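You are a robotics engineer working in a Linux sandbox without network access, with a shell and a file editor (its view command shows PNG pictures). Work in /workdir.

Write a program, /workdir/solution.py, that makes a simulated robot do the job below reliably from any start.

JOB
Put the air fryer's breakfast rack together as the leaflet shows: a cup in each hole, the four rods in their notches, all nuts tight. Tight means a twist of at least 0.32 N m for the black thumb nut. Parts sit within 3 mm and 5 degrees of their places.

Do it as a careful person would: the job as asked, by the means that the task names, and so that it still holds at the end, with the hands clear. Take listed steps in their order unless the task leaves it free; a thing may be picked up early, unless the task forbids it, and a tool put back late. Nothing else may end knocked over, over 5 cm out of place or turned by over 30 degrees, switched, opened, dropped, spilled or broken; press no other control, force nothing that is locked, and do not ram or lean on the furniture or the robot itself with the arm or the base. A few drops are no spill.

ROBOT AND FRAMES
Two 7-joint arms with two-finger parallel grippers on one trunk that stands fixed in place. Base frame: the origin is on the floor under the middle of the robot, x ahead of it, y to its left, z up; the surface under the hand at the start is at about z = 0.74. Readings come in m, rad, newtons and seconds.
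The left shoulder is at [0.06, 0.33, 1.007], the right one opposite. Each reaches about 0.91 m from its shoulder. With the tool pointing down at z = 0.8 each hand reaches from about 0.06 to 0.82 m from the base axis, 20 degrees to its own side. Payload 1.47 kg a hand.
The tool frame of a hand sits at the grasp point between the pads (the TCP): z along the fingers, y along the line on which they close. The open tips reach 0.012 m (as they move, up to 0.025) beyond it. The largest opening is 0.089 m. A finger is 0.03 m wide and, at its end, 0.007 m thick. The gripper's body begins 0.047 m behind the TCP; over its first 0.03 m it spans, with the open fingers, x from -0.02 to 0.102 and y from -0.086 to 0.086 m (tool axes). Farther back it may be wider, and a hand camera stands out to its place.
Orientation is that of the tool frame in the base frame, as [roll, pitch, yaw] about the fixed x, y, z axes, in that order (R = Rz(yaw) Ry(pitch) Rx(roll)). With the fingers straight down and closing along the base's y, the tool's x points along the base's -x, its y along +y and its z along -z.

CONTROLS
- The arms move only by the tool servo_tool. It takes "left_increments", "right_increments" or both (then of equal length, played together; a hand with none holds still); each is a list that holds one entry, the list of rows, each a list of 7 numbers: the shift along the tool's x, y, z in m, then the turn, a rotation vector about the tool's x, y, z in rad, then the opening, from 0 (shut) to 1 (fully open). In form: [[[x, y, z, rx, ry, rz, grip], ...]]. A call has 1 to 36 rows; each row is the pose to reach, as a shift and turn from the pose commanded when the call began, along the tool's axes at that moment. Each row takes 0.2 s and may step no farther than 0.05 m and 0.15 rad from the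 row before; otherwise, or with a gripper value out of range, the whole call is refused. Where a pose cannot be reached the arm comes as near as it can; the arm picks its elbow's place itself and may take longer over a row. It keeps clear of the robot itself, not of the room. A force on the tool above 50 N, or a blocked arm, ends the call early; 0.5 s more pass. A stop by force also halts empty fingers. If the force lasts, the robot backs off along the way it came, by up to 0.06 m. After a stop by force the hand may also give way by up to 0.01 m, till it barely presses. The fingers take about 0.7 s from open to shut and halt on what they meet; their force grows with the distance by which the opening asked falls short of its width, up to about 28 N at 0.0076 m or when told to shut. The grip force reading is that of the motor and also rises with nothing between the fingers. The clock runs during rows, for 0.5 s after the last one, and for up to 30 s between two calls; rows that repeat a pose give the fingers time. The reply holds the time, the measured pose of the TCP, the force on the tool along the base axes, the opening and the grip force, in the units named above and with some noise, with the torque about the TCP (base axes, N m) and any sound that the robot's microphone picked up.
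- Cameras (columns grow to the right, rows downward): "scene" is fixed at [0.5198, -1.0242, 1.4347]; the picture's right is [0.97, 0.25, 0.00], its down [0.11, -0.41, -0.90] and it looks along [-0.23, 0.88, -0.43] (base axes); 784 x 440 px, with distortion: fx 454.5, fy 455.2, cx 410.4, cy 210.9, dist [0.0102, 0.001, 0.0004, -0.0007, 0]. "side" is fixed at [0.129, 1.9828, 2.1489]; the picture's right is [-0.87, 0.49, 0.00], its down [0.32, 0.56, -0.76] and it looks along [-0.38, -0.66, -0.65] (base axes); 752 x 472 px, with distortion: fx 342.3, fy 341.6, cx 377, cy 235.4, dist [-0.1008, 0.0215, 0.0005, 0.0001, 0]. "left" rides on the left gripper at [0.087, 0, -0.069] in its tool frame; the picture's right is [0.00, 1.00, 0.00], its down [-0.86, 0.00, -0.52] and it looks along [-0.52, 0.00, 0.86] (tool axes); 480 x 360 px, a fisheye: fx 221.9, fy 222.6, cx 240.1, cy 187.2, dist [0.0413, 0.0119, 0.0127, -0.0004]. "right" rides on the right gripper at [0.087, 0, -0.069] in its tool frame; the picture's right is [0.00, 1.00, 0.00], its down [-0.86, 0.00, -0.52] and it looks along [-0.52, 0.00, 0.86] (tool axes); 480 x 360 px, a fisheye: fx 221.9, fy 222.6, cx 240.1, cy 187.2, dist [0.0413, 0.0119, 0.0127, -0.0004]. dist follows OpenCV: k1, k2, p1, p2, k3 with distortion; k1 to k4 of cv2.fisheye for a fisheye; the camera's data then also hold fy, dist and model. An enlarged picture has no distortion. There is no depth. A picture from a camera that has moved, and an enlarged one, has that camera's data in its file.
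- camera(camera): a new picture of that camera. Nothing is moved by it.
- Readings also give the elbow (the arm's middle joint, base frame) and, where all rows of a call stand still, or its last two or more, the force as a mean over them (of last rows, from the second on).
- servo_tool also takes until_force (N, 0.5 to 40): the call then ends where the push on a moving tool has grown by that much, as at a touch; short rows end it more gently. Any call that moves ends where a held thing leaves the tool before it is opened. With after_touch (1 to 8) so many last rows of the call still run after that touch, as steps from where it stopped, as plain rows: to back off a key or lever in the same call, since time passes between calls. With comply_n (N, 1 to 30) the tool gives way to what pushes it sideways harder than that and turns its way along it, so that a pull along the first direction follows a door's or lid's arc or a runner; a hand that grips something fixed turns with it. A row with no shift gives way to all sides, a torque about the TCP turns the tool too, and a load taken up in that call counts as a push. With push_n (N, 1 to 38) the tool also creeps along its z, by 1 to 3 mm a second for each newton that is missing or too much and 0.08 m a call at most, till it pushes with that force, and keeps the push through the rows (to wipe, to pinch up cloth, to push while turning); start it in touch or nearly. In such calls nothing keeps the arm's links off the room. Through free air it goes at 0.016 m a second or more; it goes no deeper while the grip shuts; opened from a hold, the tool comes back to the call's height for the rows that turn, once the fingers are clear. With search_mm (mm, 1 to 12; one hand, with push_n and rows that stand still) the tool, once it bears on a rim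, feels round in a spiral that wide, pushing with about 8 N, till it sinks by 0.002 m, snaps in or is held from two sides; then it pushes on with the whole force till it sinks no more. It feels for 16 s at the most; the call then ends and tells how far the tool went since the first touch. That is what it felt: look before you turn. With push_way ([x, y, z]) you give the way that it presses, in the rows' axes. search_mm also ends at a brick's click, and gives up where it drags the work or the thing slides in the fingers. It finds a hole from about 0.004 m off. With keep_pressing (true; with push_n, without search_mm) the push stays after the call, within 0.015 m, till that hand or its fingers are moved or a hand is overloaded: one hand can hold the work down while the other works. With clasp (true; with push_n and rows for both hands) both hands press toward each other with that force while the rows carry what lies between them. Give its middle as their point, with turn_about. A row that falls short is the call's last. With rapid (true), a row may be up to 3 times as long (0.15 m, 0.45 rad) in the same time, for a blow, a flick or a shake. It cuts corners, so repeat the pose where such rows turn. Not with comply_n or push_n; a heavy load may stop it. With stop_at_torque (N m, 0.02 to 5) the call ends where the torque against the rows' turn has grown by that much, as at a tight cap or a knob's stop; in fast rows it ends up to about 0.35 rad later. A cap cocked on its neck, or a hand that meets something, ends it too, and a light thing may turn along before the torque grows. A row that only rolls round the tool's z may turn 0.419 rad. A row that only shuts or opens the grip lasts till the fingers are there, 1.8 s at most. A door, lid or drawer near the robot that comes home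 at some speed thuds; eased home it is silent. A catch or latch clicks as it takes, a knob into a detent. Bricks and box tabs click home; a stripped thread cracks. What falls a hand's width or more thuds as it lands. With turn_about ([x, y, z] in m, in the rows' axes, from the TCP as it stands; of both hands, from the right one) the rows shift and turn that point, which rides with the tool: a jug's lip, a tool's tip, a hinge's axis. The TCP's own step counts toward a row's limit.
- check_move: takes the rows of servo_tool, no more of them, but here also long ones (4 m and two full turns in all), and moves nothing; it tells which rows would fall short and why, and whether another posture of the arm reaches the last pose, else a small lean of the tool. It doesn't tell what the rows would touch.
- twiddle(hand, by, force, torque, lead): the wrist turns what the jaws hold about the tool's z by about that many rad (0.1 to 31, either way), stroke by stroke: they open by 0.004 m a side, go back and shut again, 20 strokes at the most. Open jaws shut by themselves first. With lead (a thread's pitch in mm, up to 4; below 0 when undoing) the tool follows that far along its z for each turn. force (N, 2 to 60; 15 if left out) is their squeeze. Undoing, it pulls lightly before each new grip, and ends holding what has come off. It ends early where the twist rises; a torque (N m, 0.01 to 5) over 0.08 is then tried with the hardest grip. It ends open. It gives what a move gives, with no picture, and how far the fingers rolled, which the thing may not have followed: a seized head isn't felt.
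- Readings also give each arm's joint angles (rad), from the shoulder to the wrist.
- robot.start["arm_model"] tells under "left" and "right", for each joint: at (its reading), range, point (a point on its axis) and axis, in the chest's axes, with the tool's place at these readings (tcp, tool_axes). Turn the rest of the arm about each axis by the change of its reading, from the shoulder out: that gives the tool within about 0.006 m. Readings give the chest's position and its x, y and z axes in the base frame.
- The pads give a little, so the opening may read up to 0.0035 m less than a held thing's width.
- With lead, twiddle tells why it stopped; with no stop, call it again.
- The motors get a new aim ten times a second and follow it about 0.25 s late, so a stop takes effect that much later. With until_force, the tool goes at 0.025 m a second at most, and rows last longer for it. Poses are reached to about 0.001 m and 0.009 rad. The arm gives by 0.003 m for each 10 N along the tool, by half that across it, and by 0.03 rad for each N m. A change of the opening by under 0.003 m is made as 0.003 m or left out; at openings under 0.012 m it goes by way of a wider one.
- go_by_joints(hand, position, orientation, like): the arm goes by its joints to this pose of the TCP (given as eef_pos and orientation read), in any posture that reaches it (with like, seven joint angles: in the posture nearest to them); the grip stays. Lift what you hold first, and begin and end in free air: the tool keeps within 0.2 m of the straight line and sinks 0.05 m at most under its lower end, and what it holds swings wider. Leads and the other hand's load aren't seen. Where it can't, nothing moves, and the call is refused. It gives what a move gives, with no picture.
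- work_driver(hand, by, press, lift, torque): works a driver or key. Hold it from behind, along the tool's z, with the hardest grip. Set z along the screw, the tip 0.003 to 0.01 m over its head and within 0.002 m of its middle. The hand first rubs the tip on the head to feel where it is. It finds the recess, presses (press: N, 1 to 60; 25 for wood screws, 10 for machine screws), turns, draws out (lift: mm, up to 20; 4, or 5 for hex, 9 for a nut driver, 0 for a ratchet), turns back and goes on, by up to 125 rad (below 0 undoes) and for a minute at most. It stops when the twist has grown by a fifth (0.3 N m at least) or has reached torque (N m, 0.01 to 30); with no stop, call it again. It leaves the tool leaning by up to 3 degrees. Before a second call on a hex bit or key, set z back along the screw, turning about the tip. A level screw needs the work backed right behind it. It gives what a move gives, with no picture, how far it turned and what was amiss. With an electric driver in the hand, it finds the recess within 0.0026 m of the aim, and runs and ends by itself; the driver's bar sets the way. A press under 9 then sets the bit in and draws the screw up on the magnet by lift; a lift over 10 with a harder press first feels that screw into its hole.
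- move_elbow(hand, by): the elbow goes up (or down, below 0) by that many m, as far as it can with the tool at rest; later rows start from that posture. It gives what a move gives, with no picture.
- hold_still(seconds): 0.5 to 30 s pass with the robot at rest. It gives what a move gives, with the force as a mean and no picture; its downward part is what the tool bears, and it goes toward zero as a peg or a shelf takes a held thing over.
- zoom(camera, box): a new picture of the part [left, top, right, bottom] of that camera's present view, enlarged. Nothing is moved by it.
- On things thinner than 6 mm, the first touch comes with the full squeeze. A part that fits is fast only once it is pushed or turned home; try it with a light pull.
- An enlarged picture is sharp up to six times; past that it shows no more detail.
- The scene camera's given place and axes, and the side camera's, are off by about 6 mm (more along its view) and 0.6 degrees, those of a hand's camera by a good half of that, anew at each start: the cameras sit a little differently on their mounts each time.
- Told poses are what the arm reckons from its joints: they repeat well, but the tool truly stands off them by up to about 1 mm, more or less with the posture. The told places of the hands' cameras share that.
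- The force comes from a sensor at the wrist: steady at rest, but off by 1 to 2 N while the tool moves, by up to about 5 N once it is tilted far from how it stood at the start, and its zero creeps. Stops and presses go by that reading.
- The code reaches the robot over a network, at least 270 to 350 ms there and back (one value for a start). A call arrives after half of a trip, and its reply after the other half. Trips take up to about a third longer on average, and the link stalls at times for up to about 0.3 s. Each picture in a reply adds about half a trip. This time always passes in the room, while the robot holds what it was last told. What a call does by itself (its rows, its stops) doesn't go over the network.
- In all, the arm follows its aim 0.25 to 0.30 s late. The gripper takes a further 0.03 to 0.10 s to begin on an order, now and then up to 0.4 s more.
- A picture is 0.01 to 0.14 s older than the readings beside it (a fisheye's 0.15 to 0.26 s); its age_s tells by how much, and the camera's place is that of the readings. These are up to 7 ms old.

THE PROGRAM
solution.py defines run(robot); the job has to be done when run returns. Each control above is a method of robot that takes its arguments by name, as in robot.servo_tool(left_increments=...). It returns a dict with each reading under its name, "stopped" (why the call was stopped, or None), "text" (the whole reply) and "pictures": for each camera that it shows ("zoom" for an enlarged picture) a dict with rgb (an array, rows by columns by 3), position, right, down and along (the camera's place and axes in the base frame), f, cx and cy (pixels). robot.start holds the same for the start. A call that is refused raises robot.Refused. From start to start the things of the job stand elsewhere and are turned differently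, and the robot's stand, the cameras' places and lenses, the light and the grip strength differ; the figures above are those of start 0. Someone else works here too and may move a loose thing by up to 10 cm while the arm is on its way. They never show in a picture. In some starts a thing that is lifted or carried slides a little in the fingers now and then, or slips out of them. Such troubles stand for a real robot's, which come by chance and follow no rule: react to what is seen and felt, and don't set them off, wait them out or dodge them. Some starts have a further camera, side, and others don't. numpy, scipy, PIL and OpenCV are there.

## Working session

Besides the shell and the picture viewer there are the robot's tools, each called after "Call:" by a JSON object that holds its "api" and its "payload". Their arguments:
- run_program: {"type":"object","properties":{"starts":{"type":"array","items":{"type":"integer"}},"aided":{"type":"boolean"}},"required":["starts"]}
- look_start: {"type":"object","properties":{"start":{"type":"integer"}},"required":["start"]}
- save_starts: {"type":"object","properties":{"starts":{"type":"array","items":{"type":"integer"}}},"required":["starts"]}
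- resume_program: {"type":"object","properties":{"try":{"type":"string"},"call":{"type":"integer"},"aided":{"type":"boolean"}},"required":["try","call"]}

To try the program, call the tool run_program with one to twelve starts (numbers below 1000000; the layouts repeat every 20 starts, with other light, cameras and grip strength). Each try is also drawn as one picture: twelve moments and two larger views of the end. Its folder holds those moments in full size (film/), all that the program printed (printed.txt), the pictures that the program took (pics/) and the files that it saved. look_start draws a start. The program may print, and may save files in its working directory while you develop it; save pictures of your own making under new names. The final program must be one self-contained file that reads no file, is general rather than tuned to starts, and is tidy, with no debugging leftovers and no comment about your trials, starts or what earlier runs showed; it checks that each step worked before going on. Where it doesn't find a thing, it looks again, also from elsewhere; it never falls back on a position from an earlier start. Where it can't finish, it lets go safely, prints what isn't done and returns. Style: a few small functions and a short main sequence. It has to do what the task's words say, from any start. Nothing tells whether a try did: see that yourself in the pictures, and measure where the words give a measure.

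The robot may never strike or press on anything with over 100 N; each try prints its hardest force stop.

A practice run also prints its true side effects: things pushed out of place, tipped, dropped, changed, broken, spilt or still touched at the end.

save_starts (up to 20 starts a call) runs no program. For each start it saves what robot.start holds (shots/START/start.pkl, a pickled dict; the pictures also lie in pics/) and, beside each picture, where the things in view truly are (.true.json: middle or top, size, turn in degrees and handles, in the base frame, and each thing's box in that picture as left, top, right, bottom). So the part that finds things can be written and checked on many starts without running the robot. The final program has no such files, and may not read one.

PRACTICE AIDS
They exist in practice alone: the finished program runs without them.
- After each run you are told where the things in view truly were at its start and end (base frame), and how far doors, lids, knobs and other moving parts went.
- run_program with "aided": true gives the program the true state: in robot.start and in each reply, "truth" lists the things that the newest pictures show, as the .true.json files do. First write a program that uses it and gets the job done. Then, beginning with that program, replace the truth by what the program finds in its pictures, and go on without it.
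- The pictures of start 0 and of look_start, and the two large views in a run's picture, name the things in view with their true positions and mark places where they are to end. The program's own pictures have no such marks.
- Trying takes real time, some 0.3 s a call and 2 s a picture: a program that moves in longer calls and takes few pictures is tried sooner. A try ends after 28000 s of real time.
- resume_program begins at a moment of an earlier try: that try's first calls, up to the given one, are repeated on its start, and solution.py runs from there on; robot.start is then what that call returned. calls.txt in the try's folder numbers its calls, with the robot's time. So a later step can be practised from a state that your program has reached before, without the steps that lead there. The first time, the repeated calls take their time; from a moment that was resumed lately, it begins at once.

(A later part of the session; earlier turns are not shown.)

Call:
{"api": "run_program", "payload": {"starts": [20,21,22,23,24,25,26,27,28,29,30,31]}}

```text
start 20: the program ran to its end; ended at 1582 s after 754 calls; force stops 0; side effects: none; picture: runs/029_start20/film.png
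truly, at the start (base frame, m): rack base middle [0.475, 0.138, 0.79], turned 177.0 degrees; cup plate middle [0.55, 0.415, 0.766], turned -90.0 degrees; egg cup middle [0.433, 0.519, 0.759], turned -143.0 degrees; egg cup middle [0.425, 0.415, 0.759], turned -90.0 degrees; egg cup middle [0.425, 0.339, 0.759], turned -90.0 degrees; egg cup middle [0.351, 0.491, 0.759], turned -90.0 degrees; egg cup middle [0.351, 0.415, 0.759], turned -90.0 degrees; egg cup middle [0.351, 0.339, 0.759], turned -90.0 degrees; side frame middle [0.613, -0.11, 0.775], turned -90.0 degrees; keeper bar middle [0.531, -0.11, 0.756], turned -90.0 degrees; side frame middle [0.573, -0.11, 0.775], turned -90.0 degrees; keeper bar middle [0.493, -0.11, 0.756], turned -90.0 degrees; sausage rod middle [0.453, -0.155, 0.758], turned 0.0 degrees; sausage rod middle [0.415, -0.155, 0.758], turned 0.0 degrees; sausage rod middle [0.377, -0.155, 0.758], turned 0.0 degrees; sausage rod middle [0.339, -0.155, 0.758], turned 0.0 degrees
truly, at the end (base frame, m): rack base middle [0.416, 0.089, 0.79], turned 178.0 degrees; cup plate middle [0.415, 0.088, 0.769], turned 178.0 degrees; egg cup middle [0.417, 0.118, 0.759], turned 41.0 degrees; egg cup middle [0.471, 0.118, 0.759], turned 70.0 degrees; egg cup middle [0.414, 0.054, 0.759], turned 177.0 degrees; egg cup middle [0.468, 0.053, 0.759], turned 70.0 degrees; egg cup middle [0.362, 0.122, 0.759], turned -109.0 degrees; egg cup middle [0.361, 0.058, 0.759], turned -94.0 degrees; side frame middle [0.324, 0.091, 0.792], turned -92.0 degrees; keeper bar middle [0.325, 0.092, 0.827], turned -92.0 degrees; side frame middle [0.508, 0.084, 0.792], turned -92.0 degrees; keeper bar middle [0.507, 0.086, 0.827], turned -92.0 degrees; sausage rod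 middle [0.415, 0.048, 0.814], turned -92.0 degrees; sausage rod middle [0.417, 0.074, 0.814], turned -92.0 degrees; sausage rod middle [0.418, 0.101, 0.814], turned -92.0 degrees; sausage rod middle [0.419, 0.128, 0.814], turned -92.0 degrees
real 1277

start 21: the program ran to its end; ended at 1608 s after 796 calls; force stops 0; side effects: none; picture: runs/029_start21/film.png
truly, at the start (base frame, m): rack base middle [0.551, 0.073, 0.79], turned 106.0 degrees; cup plate middle [0.615, 0.369, 0.766], turned -90.0 degrees; egg cup middle [0.49, 0.445, 0.759], turned -90.0 degrees; egg cup middle [0.49, 0.369, 0.759], turned -90.0 degrees; egg cup middle [0.49, 0.293, 0.759], turned -90.0 degrees; egg cup middle [0.416, 0.445, 0.759], turned -90.0 degrees; egg cup middle [0.416, 0.369, 0.759], turned -90.0 degrees; egg cup middle [0.416, 0.293, 0.759], turned -90.0 degrees; side frame middle [0.663, -0.16, 0.775], turned -90.0 degrees; keeper bar middle [0.581, -0.16, 0.756], turned -90.0 degrees; side frame middle [0.623, -0.16, 0.775], turned -90.0 degrees; keeper bar middle [0.543, -0.16, 0.756], turned -90.0 degrees; sausage rod middle [0.503, -0.205, 0.758], turned 0.0 degrees; sausage rod middle [0.465, -0.205, 0.758], turned 0.0 degrees; sausage rod middle [0.427, -0.205, 0.758], turned 0.0 degrees; sausage rod middle [0.389, -0.205, 0.758], turned 0.0 degrees
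truly, at the end (base frame, m): rack base middle [0.466, 0.04, 0.79], turned 179.0 degrees; cup plate middle [0.466, 0.039, 0.769], turned 180.0 degrees; egg cup middle [0.466, 0.07, 0.759], turned 175.0 degrees; egg cup middle [0.519, 0.072, 0.759], turned 84.0 degrees; egg cup middle [0.414, 0.072, 0.759], turned -85.0 degrees; egg cup middle [0.465, 0.007, 0.759], turned 172.0 degrees; egg cup middle [0.519, 0.008, 0.759], turned 82.0 degrees; egg cup middle [0.414, 0.007, 0.759], turned -84.0 degrees; side frame middle [0.374, 0.04, 0.792], turned -90.0 degrees; keeper bar middle [0.375, 0.041, 0.827], turned -90.0 degrees; side frame middle [0.559, 0.039, 0.792], turned -90.0 degrees; keeper bar middle [0.558, 0.039, 0.827], turned -90.0 degrees; sausage rod middle [0.465, -0.001, 0.814], turned -90.0 degrees; sausage rod middle [0.465, 0.026, 0.814], turned -90.0 degrees; sausage rod middle [0.467, 0.052, 0.814], turned -90.0 degrees; sausage rod middle [0.466, 0.08, 0.814], turned -90.0 degrees
step 15 call 501 Attempt 1: the fingers met something on the way to the thumb nut
real 1269

start 22: the program ran to its end; ended at 1662 s after 822 calls; force stops 0; side effects: none; picture: runs/029_start22/film.png
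truly, at the start (base frame, m): rack base middle [0.394, 0.074, 0.79], turned 74.0 degrees; cup plate middle [0.501, 0.36, 0.766], turned -90.0 degrees; egg cup middle [0.376, 0.436, 0.759], turned -90.0 degrees; egg cup middle [0.376, 0.36, 0.759], turned -90.0 degrees; egg cup middle [0.376, 0.284, 0.759], turned -90.0 degrees; egg cup middle [0.302, 0.436, 0.759], turned -90.0 degrees; egg cup middle [0.302, 0.36, 0.759], turned -90.0 degrees; egg cup middle [0.302, 0.284, 0.759], turned -90.0 degrees; side frame middle [0.563, -0.16, 0.775], turned -90.0 degrees; keeper bar middle [0.481, -0.16, 0.756], turned -90.0 degrees; side frame middle [0.523, -0.16, 0.775], turned -90.0 degrees; keeper bar middle [0.443, -0.16, 0.756], turned -90.0 degrees; sausage rod middle [0.403, -0.205, 0.758], turned 0.0 degrees; sausage rod middle [0.365, -0.205, 0.758], turned 0.0 degrees; sausage rod middle [0.327, -0.205, 0.758], turned 0.0 degrees; sausage rod middle [0.289, -0.205, 0.758], turned 0.0 degrees
truly, at the end (base frame, m): rack base middle [0.363, 0.035, 0.79], turned -2.0 degrees; cup plate middle [0.362, 0.034, 0.769], turned -2.0 degrees; egg cup middle [0.363, 0.066, 0.759], turned 124.0 degrees; egg cup middle [0.416, 0.065, 0.759], turned 81.0 degrees; egg cup middle [0.414, 0.001, 0.759], turned 89.0 degrees; egg cup middle [0.361, 0.001, 0.759], turned 143.0 degrees; egg cup middle [0.31, 0.068, 0.759], turned -100.0 degrees; egg cup middle [0.308, 0.004, 0.759], turned -80.0 degrees; side frame middle [0.271, 0.038, 0.792], turned -92.0 degrees; keeper bar middle [0.27, 0.039, 0.827], turned -92.0 degrees; side frame middle [0.455, 0.032, 0.792], turned -92.0 degrees; keeper bar middle [0.455, 0.033, 0.827], turned -92.0 degrees; sausage rod middle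 [0.361, -0.005, 0.814], turned -92.0 degrees; sausage rod middle [0.363, 0.021, 0.814], turned -92.0 degrees; sausage rod middle [0.363, 0.048, 0.814], turned -92.0 degrees; sausage rod middle [0.364, 0.075, 0.814], turned -92.0 degrees
step 4 call 192 Attempt 1: the egg cup wasn't in the fingers as it should be
real 1345

start 23: the program did not end by itself; ended at 26220 s after 22092 calls; force stops 0; side effects: fr nut3 is still touched; picture: runs/029_start23/film.png
truly, at the start (base frame, m): rack base middle [0.41, 0.17, 0.79], turned -177.0 degrees; cup plate middle [0.5, 0.465, 0.766], turned -90.0 degrees; egg cup middle [0.37, 0.549, 0.759], turned 61.0 degrees; egg cup middle [0.375, 0.465, 0.759], turned -90.0 degrees; egg cup middle [0.375, 0.389, 0.759], turned -90.0 degrees; egg cup middle [0.301, 0.541, 0.759], turned -90.0 degrees; egg cup middle [0.301, 0.465, 0.759], turned -90.0 degrees; egg cup middle [0.301, 0.389, 0.759], turned -90.0 degrees; side frame middle [0.563, -0.06, 0.775], turned -90.0 degrees; keeper bar middle [0.481, -0.06, 0.756], turned -90.0 degrees; side frame middle [0.523, -0.06, 0.775], turned -90.0 degrees; keeper bar middle [0.443, -0.06, 0.756], turned -90.0 degrees; sausage rod middle [0.402, -0.105, 0.758], turned 0.0 degrees; sausage rod middle [0.364, -0.105, 0.758], turned 0.0 degrees; sausage rod middle [0.326, -0.105, 0.758], turned 0.0 degrees; sausage rod middle [0.288, -0.105, 0.758], turned 0.0 degrees
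truly, at the end (base frame, m): rack base middle [0.363, 0.138, 0.79], turned 180.0 degrees; cup plate middle [0.363, 0.138, 0.769], turned 180.0 degrees; egg cup middle [0.363, 0.17, 0.759], turned -89.0 degrees; egg cup middle [0.363, 0.106, 0.759], turned 157.0 degrees; egg cup middle [0.416, 0.17, 0.759], turned 78.0 degrees; egg cup middle [0.308, 0.107, 0.759], turned -109.0 degrees; egg cup middle [0.309, 0.17, 0.759], turned -108.0 degrees; egg cup middle [0.417, 0.106, 0.759], turned 75.0 degrees; side frame middle [0.272, 0.139, 0.792], turned -90.0 degrees; keeper bar middle [0.272, 0.139, 0.827], turned -90.0 degrees; side frame middle [0.456, 0.139, 0.792], turned -90.0 degrees; keeper bar middle [0.456, 0.139, 0.827], turned -90.0 degrees; sausage rod middle [0.364, 0.098, 0.814], turned -90.0 degrees; sausage rod middle [0.364, 0.125, 0.814], turned -90.0 degrees; sausage rod middle [0.364, 0.152, 0.814], turned -90.0 degrees; sausage rod middle [0.364, 0.179, 0.814], turned -90.0 degrees

start 24: the program ran to its end; ended at 1453 s after 710 calls; force stops 0; side effects: none; picture: runs/029_start24/film.png
truly, at the start (base frame, m): rack base middle [0.443, 0.088, 0.79], turned -154.0 degrees; cup plate middle [0.5, 0.365, 0.766], turned -90.0 degrees; egg cup middle [0.375, 0.441, 0.759], turned -90.0 degrees; egg cup middle [0.375, 0.365, 0.759], turned -90.0 degrees; egg cup middle [0.375, 0.289, 0.759], turned -90.0 degrees; egg cup middle [0.301, 0.441, 0.759], turned -90.0 degrees; egg cup middle [0.301, 0.365, 0.759], turned -90.0 degrees; egg cup middle [0.301, 0.289, 0.759], turned -90.0 degrees; side frame middle [0.563, -0.16, 0.775], turned -90.0 degrees; keeper bar middle [0.481, -0.16, 0.756], turned -90.0 degrees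; side frame middle [0.523, -0.16, 0.775], turned -90.0 degrees; keeper bar middle [0.443, -0.16, 0.756], turned -90.0 degrees; sausage rod middle [0.403, -0.205, 0.758], turned 0.0 degrees; sausage rod middle [0.365, -0.205, 0.758], turned 0.0 degrees; sausage rod middle [0.327, -0.205, 0.758], turned 0.0 degrees; sausage rod middle [0.289, -0.205, 0.758], turned 0.0 degrees
truly, at the end (base frame, m): rack base middle [0.36, 0.04, 0.79], turned 178.0 degrees; cup plate middle [0.359, 0.039, 0.769], turned 178.0 degrees; egg cup middle [0.36, 0.072, 0.759], turned 159.0 degrees; egg cup middle [0.357, 0.007, 0.759], turned 171.0 degrees; egg cup middle [0.411, 0.005, 0.759], turned 97.0 degrees; egg cup middle [0.413, 0.069, 0.759], turned 64.0 degrees; egg cup middle [0.307, 0.073, 0.759], turned -100.0 degrees; egg cup middle [0.305, 0.009, 0.759], turned -94.0 degrees; side frame middle [0.268, 0.044, 0.792], turned -92.0 degrees; keeper bar middle [0.268, 0.044, 0.827], turned -92.0 degrees; side frame middle [0.452, 0.036, 0.792], turned -92.0 degrees; keeper bar middle [0.452, 0.037, 0.827], turned -92.0 degrees; sausage rod middle [0.358, -0.001, 0.814], turned -92.0 degrees; sausage rod middle [0.359, 0.026, 0.814], turned -92.0 degrees; sausage rod middle [0.36, 0.053, 0.814], turned -92.0 degrees; sausage rod middle [0.361, 0.08, 0.814], turned -92.0 degrees
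step 17 call 592 Attempt 1: the thumb nut isn't on its seat
step 17 call 618 Attempt 2: the thumb nut didn't go home
step 17 call 631 Attempt 3: the thumb nut didn't go home
step 17 call 644 Attempt 4: the thumb nut didn't go home
step 17 call 657 Attempt 5: the thumb nut didn't go home
step 17 call 670 Attempt 6: the thumb nut didn't go home
step 17 call 683 Attempt 7: the thumb nut didn't go home
step 17 call 696 Attempt 8: the thumb nut didn't go home
Not done: thumb nut, thumb nut, tightening the nuts
real 1129

start 25: the program ran to its end; ended at 1504 s after 784 calls; force stops 0; side effects: none; picture: runs/029_start25/film.png
truly, at the start (base frame, m): rack base middle [0.396, 0.132, 0.79], turned -55.0 degrees; cup plate middle [0.5, 0.415, 0.766], turned -90.0 degrees; egg cup middle [0.388, 0.502, 0.759], turned -91.0 degrees; egg cup middle [0.375, 0.415, 0.759], turned -90.0 degrees; egg cup middle [0.375, 0.339, 0.759], turned -90.0 degrees; egg cup middle [0.301, 0.491, 0.759], turned -90.0 degrees; egg cup middle [0.301, 0.415, 0.759], turned -90.0 degrees; egg cup middle [0.301, 0.339, 0.759], turned -90.0 degrees; side frame middle [0.563, -0.11, 0.775], turned -90.0 degrees; keeper bar middle [0.481, -0.11, 0.756], turned -90.0 degrees; side frame middle [0.523, -0.11, 0.775], turned -90.0 degrees; keeper bar middle [0.443, -0.11, 0.756], turned -90.0 degrees; sausage rod middle [0.402, -0.155, 0.758], turned 0.0 degrees; sausage rod middle [0.364, -0.155, 0.758], turned 0.0 degrees; sausage rod middle [0.326, -0.155, 0.758], turned 0.0 degrees; sausage rod middle [0.288, -0.155, 0.758], turned 0.0 degrees
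truly, at the end (base frame, m): rack base middle [0.364, 0.094, 0.79], turned 0.0 degrees; cup plate middle [0.363, 0.093, 0.769], turned 180.0 degrees; egg cup middle [0.364, 0.123, 0.759], turned 105.0 degrees; egg cup middle [0.363, 0.06, 0.759], turned 163.0 degrees; egg cup middle [0.416, 0.125, 0.759], turned 88.0 degrees; egg cup middle [0.31, 0.125, 0.759], turned -125.0 degrees; egg cup middle [0.417, 0.06, 0.759], turned 71.0 degrees; egg cup middle [0.311, 0.061, 0.759], turned -93.0 degrees; side frame middle [0.273, 0.094, 0.792], turned -90.0 degrees; keeper bar middle [0.273, 0.095, 0.827], turned -90.0 degrees; side frame middle [0.457, 0.093, 0.792], turned -90.0 degrees; keeper bar middle [0.457, 0.093, 0.827], turned -91.0 degrees; sausage rod middle [0.365, 0.052, 0.814], turned -90.0 degrees; sausage rod middle [0.364, 0.079, 0.814], turned -90.0 degrees; sausage rod middle [0.365, 0.106, 0.814], turned -90.0 degrees; sausage rod middle [0.365, 0.134, 0.814], turned -90.0 degrees
real 1221

start 26: the program ran to its end; ended at 1311 s after 685 calls; force stops 0; side effects: none; picture: runs/029_start26/film.png
truly, at the start (base frame, m): rack base middle [0.546, 0.166, 0.79], turned -101.0 degrees; cup plate middle [0.55, 0.465, 0.766], turned -90.0 degrees; egg cup middle [0.425, 0.541, 0.759], turned -90.0 degrees; egg cup middle [0.425, 0.465, 0.759], turned -90.0 degrees; egg cup middle [0.425, 0.389, 0.759], turned -90.0 degrees; egg cup middle [0.351, 0.541, 0.759], turned -90.0 degrees; egg cup middle [0.351, 0.465, 0.759], turned -90.0 degrees; egg cup middle [0.351, 0.389, 0.759], turned -90.0 degrees; side frame middle [0.613, -0.06, 0.775], turned -90.0 degrees; keeper bar middle [0.531, -0.06, 0.756], turned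 -90.0 degrees; side frame middle [0.573, -0.06, 0.775], turned -90.0 degrees; keeper bar middle [0.493, -0.06, 0.756], turned -90.0 degrees; sausage rod middle [0.452, -0.105, 0.758], turned 0.0 degrees; sausage rod middle [0.414, -0.105, 0.758], turned 0.0 degrees; sausage rod middle [0.376, -0.105, 0.758], turned 0.0 degrees; sausage rod middle [0.338, -0.105, 0.758], turned 0.0 degrees
truly, at the end (base frame, m): rack base middle [0.408, 0.141, 0.79], turned 179.0 degrees; cup plate middle [0.407, 0.141, 0.769], turned -1.0 degrees; egg cup middle [0.408, 0.171, 0.759], turned 150.0 degrees; egg cup middle [0.407, 0.109, 0.759], turned 160.0 degrees; egg cup middle [0.461, 0.172, 0.759], turned 75.0 degrees; egg cup middle [0.46, 0.108, 0.759], turned 66.0 degrees; egg cup middle [0.354, 0.173, 0.759], turned -115.0 degrees; egg cup middle [0.353, 0.11, 0.759], turned -103.0 degrees; side frame middle [0.316, 0.143, 0.792], turned -91.0 degrees; keeper bar middle [0.316, 0.143, 0.827], turned -91.0 degrees; side frame middle [0.5, 0.139, 0.792], turned -91.0 degrees; keeper bar middle [0.501, 0.141, 0.827], turned -91.0 degrees; sausage rod middle [0.407, 0.1, 0.814], turned -91.0 degrees; sausage rod middle [0.408, 0.127, 0.814], turned -91.0 degrees; sausage rod middle [0.409, 0.154, 0.814], turned -91.0 degrees; sausage rod middle [0.409, 0.182, 0.814], turned -91.0 degrees
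step 16 call 566 Attempt 1: the thumb nut isn't on its seat
step 16 call 594 Attempt 2: the rack wasn't where it had been
step 16 call 605 Attempt 3: the thumb nut didn't go home
step 16 call 618 Attempt 4: the thumb nut didn't go home
step 16 call 631 Attempt 5: the thumb nut didn't go home
step 16 call 644 Attempt 6: the thumb nut didn't go home
step 16 call 657 Attempt 7: the thumb nut didn't go home
step 16 call 672 Attempt 8: the rack wasn't where it had been
Not done: thumb nut, thumb nut, thumb nut, tightening the nuts
real 1026

start 27: the program ran to its end; ended at 1726 s after 816 calls; force stops 0; side effects: none; picture: runs/029_start27/film.png
truly, at the start (base frame, m): rack base middle [0.507, 0.011, 0.79], turned 18.0 degrees; cup plate middle [0.547, 0.31, 0.766], turned -93.0 degrees; egg cup middle [0.426, 0.392, 0.759], turned -93.0 degrees; egg cup middle [0.422, 0.316, 0.759], turned -93.0 degrees; egg cup middle [0.418, 0.241, 0.759], turned -93.0 degrees; egg cup middle [0.352, 0.396, 0.759], turned -93.0 degrees; egg cup middle [0.348, 0.32, 0.759], turned -93.0 degrees; egg cup middle [0.344, 0.244, 0.759], turned -93.0 degrees; side frame middle [0.613, -0.21, 0.775], turned -90.0 degrees; keeper bar middle [0.531, -0.21, 0.756], turned -90.0 degrees; side frame middle [0.573, -0.21, 0.775], turned -90.0 degrees; keeper bar middle [0.493, -0.21, 0.756], turned -90.0 degrees; sausage rod middle [0.453, -0.255, 0.758], turned 0.0 degrees; sausage rod middle [0.415, -0.255, 0.758], turned 0.0 degrees; sausage rod middle [0.377, -0.255, 0.758], turned 0.0 degrees; sausage rod middle [0.339, -0.255, 0.758], turned 0.0 degrees
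truly, at the end (base frame, m): rack base middle [0.41, -0.009, 0.79], turned -1.0 degrees; cup plate middle [0.411, -0.01, 0.769], turned 179.0 degrees; egg cup middle [0.358, 0.023, 0.759], turned -104.0 degrees; egg cup middle [0.41, -0.043, 0.759], turned 178.0 degrees; egg cup middle [0.411, 0.021, 0.759], turned -169.0 degrees; egg cup middle [0.357, -0.042, 0.759], turned -107.0 degrees; egg cup middle [0.463, -0.043, 0.759], turned 89.0 degrees; egg cup middle [0.464, 0.022, 0.759], turned 104.0 degrees; side frame middle [0.318, -0.008, 0.792], turned -91.0 degrees; keeper bar middle [0.319, -0.008, 0.827], turned -91.0 degrees; side frame middle [0.502, -0.01, 0.792], turned -90.0 degrees; keeper bar middle [0.502, -0.01, 0.827], turned -90.0 degrees; sausage rod middle [0.409, -0.049, 0.814], turned -91.0 degrees; sausage rod middle [0.41, -0.022, 0.814], turned -91.0 degrees; sausage rod middle [0.41, 0.004, 0.814], turned -91.0 degrees; sausage rod middle [0.41, 0.032, 0.814], turned -91.0 degrees
step 8 call 315 Attempt 1: the side frame didn't go home
real 1441

start 28: the program ran to its end; ended at 1519 s after 785 calls; force stops 0; side effects: none; picture: runs/029_start28/film.png
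truly, at the start (base frame, m): rack base middle [0.445, 0.074, 0.79], turned -78.0 degrees; cup plate middle [0.563, 0.365, 0.766], turned -93.0 degrees; egg cup middle [0.436, 0.438, 0.759], turned 38.0 degrees; egg cup middle [0.438, 0.372, 0.759], turned -93.0 degrees; egg cup middle [0.434, 0.296, 0.759], turned -93.0 degrees; egg cup middle [0.368, 0.452, 0.759], turned -93.0 degrees; egg cup middle [0.364, 0.376, 0.759], turned -93.0 degrees; egg cup middle [0.36, 0.3, 0.759], turned -93.0 degrees; side frame middle [0.613, -0.16, 0.775], turned -90.0 degrees; keeper bar middle [0.531, -0.16, 0.756], turned -90.0 degrees; side frame middle [0.573, -0.16, 0.775], turned -90.0 degrees; keeper bar middle [0.493, -0.16, 0.756], turned -90.0 degrees; sausage rod middle [0.453, -0.205, 0.758], turned 0.0 degrees; sausage rod middle [0.415, -0.205, 0.758], turned 0.0 degrees; sausage rod middle [0.377, -0.205, 0.758], turned 0.0 degrees; sausage rod middle [0.339, -0.205, 0.758], turned 0.0 degrees
truly, at the end (base frame, m): rack base middle [0.409, 0.038, 0.79], turned -1.0 degrees; cup plate middle [0.41, 0.038, 0.769], turned 179.0 degrees; egg cup middle [0.409, 0.07, 0.759], turned -92.0 degrees; egg cup middle [0.463, 0.069, 0.759], turned 79.0 degrees; egg cup middle [0.357, 0.071, 0.759], turned -89.0 degrees; egg cup middle [0.408, 0.004, 0.759], turned 177.0 degrees; egg cup middle [0.462, 0.005, 0.759], turned 76.0 degrees; egg cup middle [0.356, 0.006, 0.759], turned -88.0 degrees; side frame middle [0.317, 0.04, 0.792], turned -91.0 degrees; keeper bar middle [0.317, 0.041, 0.827], turned -91.0 degrees; side frame middle [0.501, 0.036, 0.792], turned -91.0 degrees; keeper bar middle [0.502, 0.037, 0.827], turned -92.0 degrees; sausage rod middle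 [0.408, -0.002, 0.814], turned -91.0 degrees; sausage rod middle [0.409, 0.025, 0.814], turned -91.0 degrees; sausage rod middle [0.409, 0.051, 0.814], turned -91.0 degrees; sausage rod middle [0.41, 0.079, 0.814], turned -91.0 degrees
real 1267

start 29: the program ran to its end; ended at 1318 s after 961 calls; force stops 0; side effects: none; picture: runs/029_start29/film.png
truly, at the start (base frame, m): rack base middle [0.468, 0.081, 0.79], turned 73.0 degrees; cup plate middle [0.5, 0.365, 0.766], turned -90.0 degrees; egg cup middle [0.375, 0.441, 0.759], turned -90.0 degrees; egg cup middle [0.375, 0.365, 0.759], turned -90.0 degrees; egg cup middle [0.375, 0.289, 0.759], turned -90.0 degrees; egg cup middle [0.301, 0.441, 0.759], turned -90.0 degrees; egg cup middle [0.301, 0.365, 0.759], turned -90.0 degrees; egg cup middle [0.301, 0.289, 0.759], turned -90.0 degrees; side frame middle [0.563, -0.16, 0.775], turned -90.0 degrees; keeper bar middle [0.481, -0.16, 0.756], turned -90.0 degrees; side frame middle [0.523, -0.16, 0.775], turned -90.0 degrees; keeper bar middle [0.443, -0.16, 0.756], turned -90.0 degrees; sausage rod middle [0.403, -0.205, 0.758], turned 0.0 degrees; sausage rod middle [0.365, -0.205, 0.758], turned 0.0 degrees; sausage rod middle [0.327, -0.205, 0.758], turned 0.0 degrees; sausage rod middle [0.289, -0.205, 0.758], turned 0.0 degrees
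truly, at the end (base frame, m): rack base middle [0.366, 0.041, 0.79], turned 0.0 degrees; cup plate middle [0.365, 0.041, 0.769], turned 0.0 degrees; egg cup middle [0.365, 0.074, 0.759], turned 161.0 degrees; egg cup middle [0.418, 0.008, 0.759], turned 77.0 degrees; egg cup middle [0.365, 0.008, 0.759], turned -172.0 degrees; egg cup middle [0.419, 0.072, 0.759], turned 70.0 degrees; egg cup middle [0.312, 0.009, 0.759], turned -99.0 degrees; egg cup middle [0.312, 0.073, 0.759], turned -80.0 degrees; side frame middle [0.274, 0.042, 0.792], turned -90.0 degrees; keeper bar middle [0.432, -0.156, 0.76], turned -92.0 degrees; side frame middle [0.458, 0.041, 0.792], turned -90.0 degrees; keeper bar middle [0.458, 0.041, 0.827], turned -90.0 degrees; sausage rod middle [0.366, 0.001, 0.814], turned -90.0 degrees; sausage rod middle [0.366, 0.027, 0.814], turned -90.0 degrees; sausage rod middle [0.366, 0.054, 0.814], turned -90.0 degrees; sausage rod middle [0.366, 0.083, 0.814], turned -90.0 degrees
step 14 call 479 Attempt 1: stopped in row 3 (right hand): the held thing left the tool; the commanded pose is now the measured one
step 14 call 490 Attempt 2: the keeper bar isn't on its seat
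step 14 call 570 Attempt 3: no loose keeper bar is to be seen
step 14 call 655 Attempt 4: no loose keeper bar is to be seen
step 14 call 735 Attempt 5: no loose keeper bar is to be seen
step 14 call 810 Attempt 6: no loose keeper bar is to be seen
step 14 call 885 Attempt 7: no loose keeper bar is to be seen
step 14 call 955 Attempt 8: no loose keeper bar is to be seen
Not done: keeper bar, thumb nut, thumb nut, thumb nut, thumb nut, tightening the nuts
real 879

start 30: the program ran to its end; ended at 1562 s after 787 calls; force stops 0; side effects: none; picture: runs/029_start30/film.png
truly, at the start (base frame, m): rack base middle [0.537, 0.069, 0.79], turned -11.0 degrees; cup plate middle [0.6, 0.365, 0.766], turned -90.0 degrees; egg cup middle [0.475, 0.441, 0.759], turned -90.0 degrees; egg cup middle [0.475, 0.365, 0.759], turned -90.0 degrees; egg cup middle [0.475, 0.289, 0.759], turned -90.0 degrees; egg cup middle [0.401, 0.441, 0.759], turned -90.0 degrees; egg cup middle [0.401, 0.365, 0.759], turned -90.0 degrees; egg cup middle [0.401, 0.289, 0.759], turned -90.0 degrees; side frame middle [0.667, -0.171, 0.775], turned -96.0 degrees; keeper bar middle [0.585, -0.163, 0.756], turned -96.0 degrees; side frame middle [0.627, -0.167, 0.775], turned -96.0 degrees; keeper bar middle [0.547, -0.159, 0.756], turned -96.0 degrees; sausage rod middle [0.502, -0.199, 0.758], turned -6.0 degrees; sausage rod middle [0.464, -0.195, 0.758], turned -6.0 degrees; sausage rod middle [0.427, -0.191, 0.758], turned -6.0 degrees; sausage rod middle [0.389, -0.187, 0.758], turned -6.0 degrees
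truly, at the end (base frame, m): rack base middle [0.489, 0.049, 0.79], turned -6.0 degrees; cup plate middle [0.489, 0.048, 0.769], turned 174.0 degrees; egg cup middle [0.491, 0.079, 0.759], turned 123.0 degrees; egg cup middle [0.544, 0.074, 0.759], turned 78.0 degrees; egg cup middle [0.537, 0.01, 0.759], turned 89.0 degrees; egg cup middle [0.484, 0.017, 0.759], turned 155.0 degrees; egg cup middle [0.439, 0.086, 0.759], turned -103.0 degrees; egg cup middle [0.432, 0.022, 0.759], turned -88.0 degrees; side frame middle [0.397, 0.059, 0.792], turned -96.0 degrees; keeper bar middle [0.397, 0.06, 0.827], turned -96.0 degrees; side frame middle [0.58, 0.039, 0.792], turned -96.0 degrees; keeper bar middle [0.58, 0.039, 0.827], turned -96.0 degrees; sausage rod middle [0.484, 0.009, 0.814], turned -96.0 degrees; sausage rod middle [0.486, 0.035, 0.814], turned -96.0 degrees; sausage rod middle [0.489, 0.062, 0.814], turned -96.0 degrees; sausage rod middle [0.493, 0.089, 0.814], turned -96.0 degrees
real 1301

start 31: the program ran to its end; ended at 1287 s after 968 calls; force stops 0; side effects: none; picture: runs/029_start31/film.png
truly, at the start (base frame, m): rack base middle [0.491, 0.133, 0.79], turned 72.0 degrees; cup plate middle [0.55, 0.415, 0.766], turned -90.0 degrees; egg cup middle [0.425, 0.491, 0.759], turned -90.0 degrees; egg cup middle [0.425, 0.415, 0.759], turned -90.0 degrees; egg cup middle [0.425, 0.339, 0.759], turned -90.0 degrees; egg cup middle [0.351, 0.491, 0.759], turned -90.0 degrees; egg cup middle [0.351, 0.415, 0.759], turned -90.0 degrees; egg cup middle [0.351, 0.339, 0.759], turned -90.0 degrees; side frame middle [0.613, -0.11, 0.775], turned -90.0 degrees; keeper bar middle [0.531, -0.11, 0.756], turned -90.0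 degrees; side frame middle [0.573, -0.11, 0.775], turned -90.0 degrees; keeper bar middle [0.493, -0.11, 0.756], turned -90.0 degrees; sausage rod middle [0.453, -0.155, 0.758], turned 0.0 degrees; sausage rod middle [0.415, -0.155, 0.758], turned 0.0 degrees; sausage rod middle [0.377, -0.155, 0.758], turned 0.0 degrees; sausage rod middle [0.339, -0.155, 0.758], turned 0.0 degrees
truly, at the end (base frame, m): rack base middle [0.415, 0.091, 0.79], turned 0.0 degrees; cup plate middle [0.414, 0.09, 0.769], turned 0.0 degrees; egg cup middle [0.415, 0.122, 0.759], turned 131.0 degrees; egg cup middle [0.468, 0.122, 0.759], turned 76.0 degrees; egg cup middle [0.361, 0.058, 0.759], turned -91.0 degrees; egg cup middle [0.414, 0.057, 0.759], turned 152.0 degrees; egg cup middle [0.468, 0.058, 0.759], turned 73.0 degrees; egg cup middle [0.362, 0.123, 0.759], turned -91.0 degrees; side frame middle [0.598, -0.097, 0.757], turned -84.0 degrees; keeper bar middle [0.531, -0.11, 0.756], turned -90.0 degrees; side frame middle [0.508, 0.091, 0.792], turned -90.0 degrees; keeper bar middle [0.493, -0.11, 0.756], turned -90.0 degrees; sausage rod middle [0.453, -0.155, 0.758], turned 0.0 degrees; sausage rod middle [0.415, -0.155, 0.758], turned 0.0 degrees; sausage rod middle [0.377, -0.155, 0.758], turned 0.0 degrees; sausage rod middle [0.339, -0.155, 0.758], turned 0.0 degrees
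step 8 call 303 Attempt 1: stopped in row 3 (right hand): the held thing left the tool; the commanded pose is now the measured one
step 8 call 314 Attempt 2: the side frame isn't on its seat
step 8 call 424 Attempt 3: no loose side frame is to be seen
step 8 call 526 Attempt 4: no loose side frame is to be seen
step 8 call 636 Attempt 5: no loose side frame is to be seen
step 8 call 746 Attempt 6: no loose side frame is to be seen
step 8 call 852 Attempt 7: no loose side frame is to be seen
step 8 call 962 Attempt 8: no loose side frame is to be seen
Not done: side frame, sausage rod, sausage rod, sausage rod, sausage rod, keeper bar, keeper bar, thumb nut, thumb nut, thumb nut, thumb nut, tightening the nuts
real 879
```

```bash
cd /workdir; grep -n -m1 -A30 "step 18" runs/029_start23/log.txt | cut -c1-260; grep -n "=== step" runs/029_start23/log.txt | tail -2; tail -3 runs/029_start23/log.txt | cut -c1-300; du -sh runs/029_start23
```

```text
241:[588 1200s f167] === step 18 real 862
242-[592 1205s f175] thumb nut candidates [([0.457, -0.285], 0.56), ([0.524, -0.432], 0.23), ([0.462, -0.427], 0.17), ([0.187, -0.407], 0.12), ([0.212, -0.09], 0.1)]
243-[595 1210s f176] thumb nut seen at [ 458.93 -289.34  756.03] 6.5 1.0
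244-[599 1217s f176] jaws 0.017 0.0248 26.8
245-[600 1218s f176] jaws 0.017 0.0248 26.3
246-[600 1218s f176] gripped 0.0248 26.3 [-0.3 -0.5  0.8] [ 0.01 -0.21  0.08  3.59  2.01  3.33]
247-[605 1225s f177] grip [  -0.23   -0.72    0.61  -12.02    6.04 -226.11] 0.84 0.0248
248-[607 1225s f178] rack [-0.49  1.1   0.17  0.   -0.    0.12] 0.9
249-[611 1233s f178] over [ 0.34  0.27 -0.61 -3.66  0.34 -0.84] [-0.4 -0.4  0.6]
250-[612 1235s f178] down [ 0.36  0.5  -0.01 -2.64 -1.64  1.18] [ 0.1 -0.4  1.3] [0.08 0.01 0.  ]
251-[613 1277s f178] STOP twiddle the arm has no room for the strokes
252-[613 1277s f178] TEXT twiddle ['fingers rolled: 6.458', 'strokes: 9', 'stopped: the arm has no room for the strokes']
253-[613 1277s f178] run down 6.458 [  -0.44    0.79   -0.7    17.84   13.82 2563.03]
254-[615 1299s f178] STOP twiddle the arm has no room for the strokes
255-[615 1299s f178] TEXT twiddle ['fingers rolled: 0.0', 'strokes: 3', 'stopped: the arm has no room for the strokes']
256-[615 1299s f178] run down 6.458 [  -0.43    0.79   -0.5    15.28   14.58 2564.05]
257-[617 1321s f178] STOP twiddle the arm has no room for the strokes
258-[617 1321s f178] TEXT twiddle ['fingers rolled: 0.0', 'strokes: 3', 'stopped: the arm has no room for the strokes']
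259-[617 1321s f178] run down 6.458 [  -0.34    0.83   -0.3    16.05   17.15 2564.05]
260-[619 1340s f178] STOP twiddle the arm has no room for the strokes
261-[619 1340s f178] TEXT twiddle ['fingers rolled: 0.0', 'strokes: 3', 'stopped: the arm has no room for the strokes']
262-[619 1340s f178] run down 6.458 [  -0.32    0.52   -0.2    16.05   17.15 2564.05]
263-[621 1364s f178] STOP twiddle the arm has no room for the strokes
264-[621 1364s f178] TEXT twiddle ['fingers rolled: 0.0', 'strokes: 3', 'stopped: the arm has no room for the strokes']
265-[621 1364s f178] run down 6.458 [  -0.32    0.52    0.1    16.05   17.15 2564.05]
266-[623 1385s f178] STOP twiddle the arm has no room for the strokes
267-[623 1385s f178] TEXT twiddle ['fingers rolled: 0.0', 'strokes: 3', 'stopped: the arm has no room for the strokes']
268-[623 1385s f178] run down 6.458 [  -0.32    0.52    0.2    16.05   17.15 2564.05]
269-[625 1403s f178] STOP twiddle the arm has no room for the strokes
270-[625 1403s f178] TEXT twiddle ['fingers rolled: 0.0', 'strokes: 3', 'stopped: the arm has no room for the strokes']
271-[625 1403s f178] run down 6.458 [  -0.3     0.75    0.4    16.05   17.15 2564.05]
224:[556 1025s f155] === step 17 real 720
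241:[588 1200s f167] === step 18 real 862
[22091 26219s f178] STOP twiddle the jaws are shut, and hold nothing
[22091 26219s f178] TEXT twiddle ['fingers rolled: 0.0', 'strokes: 0', 'stopped: the jaws are shut, and hold nothing']
[22091 26219s f178] run down 6.458 [   1.25    0.87    7.48   15.81   49.33 2566.76]
89M	runs/029_start23
```

```bash
cd /workdir && grep -n -A32 "step 17" runs/029_start24/log.txt | grep -v jaws | cut -c1-220; echo; grep -n -A36 "step 16" runs/029_start26/log.txt | grep -v jaws | cut -c1-220
```

```text
221:[554 1009s f155] === step 17 real 700
222-[558 1014s f163] thumb nut candidates [([0.479, -0.402], 0.58), ([0.53, -0.394], 0.57), ([0.52, -0.531], 0.26), ([0.21, -0.46], 0.23), ([0.458, -0.526], 0.21)]
223-[561 1019s f164] thumb nut seen at [ 481.4  -407.47  756.72] -9.8 1.0
226-[566 1028s f164] gripped 0.0253 27.4 [ 1.2  1.4 -0.7] [-0.03  0.34  0.38 -1.59 -2.    0.4 ]
227-[571 1036s f165] grip [-0.49  0.43 -1.58 -1.28 11.02 80.43] 0.96 0.0253
228-[573 1036s f166] rack [-0.9   0.34 -0.33 -0.    0.   -4.35] 0.81
229-[577 1044s f166] over [ 0.27 -0.76 -0.18  1.87 -1.05 -0.4 ] [ 1.   1.2 -0.6]
230-[578 1046s f166] down [ 0.33 -0.4   3.22  1.87 -1.05 -0.4 ] [ 0.7  1.2 -0.6] [-0.16  0.1   0.  ]
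231-[579 1064s f166] TEXT servo_tool ['the right tool went since the first touch: [-0.0012, 0.0012, 0.0]']
232-[579 1064s f166] felt [-0.28  1.3  -1.08 -5.38 -7.04 -4.41] [ 3.4  2.4 -1.7] [-0.35 -0.09  0.02]
233-[580 1113s f166] TEXT twiddle ['fingers rolled: 13.998', 'strokes: 6']
234-[580 1113s f166] run down 13.998 [   -3.93     0.36    -1.93   -15.49    -1.26 -1449.76]
235-[582 1164s f166] STOP twiddle the twist at the wrist rose to the torque asked for
236-[582 1164s f166] TEXT twiddle ['fingers rolled: 11.345', 'strokes: 6', 'stopped: the twist at the wrist rose to the torque asked for']
237-[582 1164s f166] run down 25.343 [   -5.22     0.06    -4.31    -2.59   -11.95 -1060.7 ]
239-[589 1173s f167] thumb nut seated [-2.42  1.06  0.18  0.3   1.04 60.01] 0.31
240-[592 1176s f168] thumb nut seated [-2.1   1.98 -0.28 -0.26  0.3  42.93] 0.37
241-[592 1176s f168] TROUBLE the thumb nut isn't on its seat
242-[592 1176s f168] === step t592 real 848
243-[597 1184s f176] thumb nut candidates [([0.53, -0.394], 0.59), ([0.52, -0.531], 0.26), ([0.459, -0.525], 0.21), ([0.21, -0.459], 0.2), ([0.211, -0.138], 0.08)]
244-[600 1189s f177] thumb nut seen at [ 533.24 -399.25  756.43] -7.8 1.0
247-[605 1197s f177] gripped 0.0256 27.7 [ 1.3  1.4 -0.7] [-0.14 -0.47 -0.23 -0.59  4.   -0.66]
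248-[610 1204s f178] grip [ -1.24   0.42  -0.59  -1.     1.36 161.97] 0.97 0.0256
249-[612 1204s f180] rack [-0.41  3.86 -0.48  0.    0.   25.92] 0.6
250-[616 1212s f180] over [ 0.99  0.08  3.51 -1.52 -2.73 -3.03] [-1.5 -0.9 10.7]
251-[617 1214s f180] down [-0.2   0.05 11.21 -2.7   1.27 -4.03] [ 1.2  1.1 -0.5] [-0.2   0.2   0.01]
252-[618 1231s f180] TEXT servo_tool ['the right tool went since the first touch: [-0.0014, 0.003, -0.0001]']
253-[618 1231s f180] felt [  1.2    3.3   11.31  -4.68   4.3  -20.03] [0.4 0.3 2.5] [-0.21  0.2   0.01]

203:[530 892s f143] === step 16 real 630
204-[534 897s f151] thumb nut candidates [([0.561, -0.218], 0.7), ([0.611, -0.166], 0.62), ([0.585, -0.307], 0.55), ([0.574, -0.432], 0.3), ([0.321, -0.425], 0.25)]
205-[537 902s f152] thumb nut seen at [ 561.23 -218.76  760.05] 1.1 1.0
208-[542 911s f152] gripped 0.0257 27.8 [0.3 0.4 3.7] [ 0.73  0.54  1.45 -0.59 -3.   -0.7 ]
209-[547 919s f153] grip [  -1.13    0.71   -1.93   13.39   14.91 -163.82] 0.81 0.0257
210-[549 919s f154] rack [-0.84 -0.42  0.1  -0.    0.   -0.5 ] 0.83
211-[551 924s f154] over [0.12 0.08 0.35 1.96 1.74 0.6 ] [0.1 0.1 0.3]
212-[552 925s f154] down [0.62 0.07 3.94 1.99 1.71 2.6 ] [0.1 0.  1. ] [-0.03  0.03  0.  ]
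213-[553 942s f154] TEXT servo_tool ['the right tool went since the first touch: [-0.0075, 0.0005, -0.0047]']
214-[553 942s f154] felt [ -2.81   6.76  -0.62  -5.39   9.36 -36.27] [-1.8 -5.4  7. ] [-0.01  0.15 -0.01]
215-[554 993s f154] TEXT twiddle ['fingers rolled: 13.998', 'strokes: 6']
216-[554 993s f154] run down 13.998 [    1.05    -0.8     -2.12   -13.37     8.79 -1418.91]
217-[556 1046s f154] STOP twiddle the twist at the wrist rose to the torque asked for
218-[556 1046s f154] TEXT twiddle ['fingers rolled: 10.734', 'strokes: 6', 'stopped: the twist at the wrist rose to the torque asked for']
219-[556 1046s f154] run down 24.732 [   1.2    -1.88   -3.74   -2.     -1.73 -724.07]
221-[563 1054s f155] thumb nut seated [ -1.52   3.76   0.75   0.74   0.24 121.28] 0.44
222-[566 1058s f156] thumb nut seated [-1.97  3.43  0.57  0.7  -0.35 51.68] 0.39
223-[566 1058s f156] TROUBLE the thumb nut isn't on its seat
224-[566 1058s f156] === step t566 real 766
225-[571 1065s f164] thumb nut candidates [([0.611, -0.165], 0.64), ([0.585, -0.307], 0.56), ([0.573, -0.431], 0.28), ([0.321, -0.425], 0.22), ([0.513, -0.426], 0.18)]
226-[574 1070s f165] thumb nut seen at [ 611.81 -165.39  760.37] 5.3 1.0
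229-[579 1079s f165] gripped 0.0259 27.6 [ 0.2 -0.4  0.3] [ 0.32  0.39 -0.07  1.59  0.    4.22]
230-[584 1086s f166] grip [-0.53  0.47 -0.17  5.02  5.1  81.78] 0.94 0.0259
231-[586 1086s f168] rack [ -5.27  -0.93  -0.27  -0.    -0.   -11.7 ] 0.46
232-[592 1098s f171] rack found [(array([408., 140., 740.]), (-0.7), (0.96)), (array([350., 139., 744.]), (-9.1), (0.37)), (array([463., 135., 732.]), (-6.7), (0.33))]
233-[594 1104s f171] TROUBLE the rack wasn't where it had been
234-[594 1104s f171] === step t594 real 806
235-[597 1108s f172] grip [-0.85  0.56 -0.23  7.55  8.18 79.73] 0.94 0.0259
236-[599 1108s f174] rack [-4.22 -0.98  0.07  0.   -0.   12.15] 0.72
237-[603 1116s f174] over [ 0.95 -0.31  3.65 -1.36 -0.55  2.05] [-2.  -2.7 12.6]
238-[604 1117s f174] down [ 0.6  -0.27 11.55 -1.36 -1.55  2.04] [ 0.2 -0.4  1.1] [0.08 0.04 0.  ]
239-[605 1135s f174] TEXT servo_tool ['the right tool went since the first touch: [-0.0012, 0.0023, 0.0]']
```

```bash
cd /workdir && grep -n -A22 "step 14" runs/029_start29/log.txt | grep -v jaws | cut -c1-260; echo; grep -n -A22 "step 8" runs/029_start31/log.txt | grep -v jaws | cut -c1-260; echo;  grep -n -A22 "step 4" runs/029_start22/log.txt | grep -v jaws | cut -c1-260; echo;  grep -n -A22 "step 8" runs/029_start27/log.txt | grep -v jaws | cut -c1-260
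```

```text
176:[468 698s f127] === step 14 real 494
177-[472 704s f128] keeper bar seen at [ 479.26 -159.37  759.78] 90.0 0.94
180-[477 712s f128] gripped 0.0159 21.4 [0.3 0.4 0.8] [ 0.17 -0.03  0.12  5.59 -0.01 -1.83]
181-[479 716s f128] STOP servo_tool stopped in row 3 (right hand): the held thing left the tool; the commanded pose is now the measured one
182-[479 716s f128] TEXT servo_tool ['heard: thud']
183-[479 716s f128] TROUBLE stopped in row 3 (right hand): the held thing left the tool; the commanded pose is now the measured one
184-[479 716s f128] === step t479 real 502
185-[486 724s f129] keeper bar seated [ 0.15  0.32 -1.15  0.08 -3.06  1.03] 0.46
186-[490 728s f130] keeper bar seated [-1.34 -0.38 -0.41 -0.35 -2.35 -1.18] 0.45
187-[490 728s f130] TROUBLE the keeper bar isn't on its seat
188-[490 728s f130] === step t490 real 511
189-[496 736s f131] keeper bar seen at [ 484.09 -156.33  758.75] 89.8 0.09
190-[501 741s f132] keeper bar seen at [ 443.37 -157.15  759.57] 88.0 0.34
191-[505 746s f135] keeper bar candidates [([0.435, -0.156], 0.22), ([0.349, -0.263], 0.16), ([0.232, -0.068], 0.1)]
192-[509 750s f136] keeper bar seen at [ 435.18 -161.08  760.44] 87.7 0.51
193-[514 756s f137] keeper bar seen at [ 345.   -264.65  759.59] 0.0 0.34
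194-[518 762s f140] keeper bar candidates [([0.713, 0.046], 0.32), ([0.68, -0.02], 0.3), ([0.705, -0.065], 0.23)]
195-[522 767s f141] keeper bar seen at [712.01  47.92 758.6 ] 8.6 0.2
196-[527 773s f142] keeper bar seen at [676.93 -22.44 756.17] 87.6 0.65
197-[532 780s f143] keeper bar seen at [706.62 -67.76 761.04] -5.7 0.15
198-[536 786s f151] keeper bar candidates [([0.433, -0.163], 0.28), ([0.212, -0.203], 0.26), ([0.353, -0.141], 0.23), ([0.212, -0.244], 0.22), ([0.211, -0.162], 0.2)]

111:[292 460s f107] === step 8 real 334
112-[296 464s f108] side frame seen at [ 612.65 -109.78  805.95] 90.0 0.91
115-[301 473s f108] gripped 0.0027 24.8 [0.6 0.4 0.8] [ 0.18  0.56 -0.11  1.59 -0.   -1.56]
116-[303 476s f108] STOP servo_tool stopped in row 3 (right hand): the held thing left the tool; the commanded pose is now the measured one
117-[303 476s f108] TROUBLE stopped in row 3 (right hand): the held thing left the tool; the commanded pose is now the measured one
118-[303 476s f108] === step t303 real 344
119-[310 486s f109] side frame seated [ -0.39   1.91   0.68   0.95   1.07 -25.1 ] 0.29
120-[314 490s f110] side frame seated [ 2.42 -2.76  0.81 -3.82  3.09  1.04] 0.28
121-[314 490s f110] TROUBLE the side frame isn't on its seat
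122-[314 490s f110] === step t314 real 353
123-[320 498s f111] side frame seen at [ 610.81 -109.01  805.2 ] 91.8 0.41
124-[324 502s f112] side frame seen at [ 572.07 -112.45  807.63] 91.1 0.16
125-[328 508s f120] side frame candidates [([0.423, -0.137], 0.24), ([0.391, -0.136], 0.23), ([0.367, -0.136], 0.2), ([0.406, 0.009], 0.2), ([0.401, -0.186], 0.19)]
126-[332 512s f121] side frame seen at [ 419.16 -139.01  804.74] 84.6 0.36
127-[336 516s f122] side frame seen at [ 387.75 -136.19  804.83] 82.7 0.29
128-[340 520s f123] side frame seen at [ 370.62 -138.81  805.83] 87.9 0.27
129-[344 525s f124] side frame seen at [409.73  13.62 804.03] 3.1 0.32
130-[348 531s f125] side frame seen at [ 396.41 -185.13  802.33] -0.4 0.12
131-[352 537s f126] side frame seen at [ 453.45 -131.9   804.89] 92.2 0.38
132-[356 542s f127] side frame seen at [549.35 -40.48 804.69] 10.6 0.31
133-[360 548s f128] side frame seen at [525.46 -96.11 804.59] 85.7 0.2

59:[169 283s f78] === step 4 real 205
60-[173 291s f81] egg cup candidates [([0.376, 0.283], 0.55), ([0.302, 0.359], 0.51), ([0.301, 0.284], 0.43)]
61-[176 297s f82] egg cup seen at [376.19 283.74 772.66] -8.5 0.92
63-[180 303s f82] gripped 0.0344 0.1 [-0.1 -0.1  0.2] [ 0.05  0.05 -0.04 -1.59  3.   -0.66]
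64-[185 311s f84] grip [ 11.31   0.04  -1.21  -3.61 -19.96   0.6 ] 0.23 0.0344
66-[192 326s f84] TROUBLE the egg cup wasn't in the fingers as it should be
67-[192 326s f84] === step t192 real 227
68-[197 334s f87] egg cup candidates [([0.456, 0.335], 0.58), ([0.301, 0.359], 0.49), ([0.301, 0.283], 0.39)]
69-[200 339s f88] egg cup seen at [456.03 334.73 773.43] 0.8 0.94
72-[205 348s f88] gripped 0.0364 5.9 [-0.3  0.   2.6] [ 0.34 -0.01  0.7   1.59  2.    2.64]
73-[210 356s f89] grip [-2.29  1.04 -1.24 -3.33  2.93 -2.65] 0.9 0.0361
74-[212 356s f90] rack [ 0.18  0.07 -0.19 -0.    0.   -1.28] 0.77
75-[213 356s f91] plate [-0.64 -0.95  0.4   0.    0.    0.74] 0.95
76-[217 365s f91] over [-0.06  0.24 -0.12  1.25 -2.09 -5.02] [ 0.  -0.2  0. ]
77-[218 368s f91] down [-0.37  0.04 -1.32  1.25 -2.09 -5.02] [ 0.1 -0.3  0.4] [0.04 0.01 0.  ]
79-[225 376s f92] egg cup seated [ 1.29  0.53 -0.31  2.47  4.52 -0.  ] 0.96
80-[225 376s f92] === step 5 real 258
81-[229 384s f94] egg cup candidates [([0.301, 0.359], 0.48), ([0.301, 0.284], 0.46)]

115:[293 472s f104] === step 8 real 335
116-[297 478s f105] side frame seen at [ 612.89 -209.82  805.67] 90.1 0.96
119-[302 488s f105] gripped 0.0029 25.3 [-0.3  0.3 -0.1] [ 0.02  0.19 -0.23 -0.59  0.   -3.44]
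120-[308 496s f106] grip [-0.64  1.3   0.1  -3.05 -5.21 -1.66] 0.94 0.0029
121-[311 496s f107] rack [-0.12  0.1  -0.46  0.   -0.    0.6 ] 0.85
122-[313 503s f107] over [ 0.26 -0.25 -0.25  0.55 -2.21 -1.67] [-0.3  0.7 -1.1]
123-[314 505s f107] down [-0.05  0.09 77.95  0.55 -2.21 -1.67] [-0.8  0.  -0.1] [-0.04 -0.01  0.03]
124-[315 516s f107] TEXT servo_tool ['the right tool went since the first touch: [-0.001, -0.001, -0.0603]']
125-[315 516s f107] felt [-1.07  0.97  5.64 -4.6   4.79 -5.68] [-0.4  0.5 -0.7] [-0.07 -0.06  0.  ]
126-[315 516s f107] TROUBLE the side frame didn't go home
127-[315 516s f107] === step t315 real 368
128-[321 523s f108] grip [-0.4   0.47  0.44 -4.27 -6.46  0.44] 0.88 0.0029
129-[324 523s f109] rack [ 0.21 -0.07 -0.53  0.   -0.    0.75] 0.86
130-[326 529s f109] over [ 0.03  0.04  0.39 -0.69 -2.45  2.67] [-0.2  0.5 -0.6]
131-[327 532s f109] down [ 0.01  0.02 65.29 -0.69 -1.45  2.67] [-0.5  0.6 -1. ] [-0.09 -0.07  0.  ]
132-[328 556s f109] TEXT servo_tool ['the right tool went since the first touch: [0.0002, 0.0005, -0.0004]']
133-[328 556s f109] felt [ 0.44 -0.16 -0.51  1.38 -1.51 -9.33] [-2.1  0.7  3.7] [-0.11  0.04  0.05]
135-[336 566s f110] side frame seated [ 0.51 -0.39  0.15 -1.96 -4.62 -7.45] 0.88
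136-[336 566s f110] === step 9 real 410
137-[340 570s f111] sausage rod seen at [ 452.66 -254.6   757.85] 90.1 0.96
```

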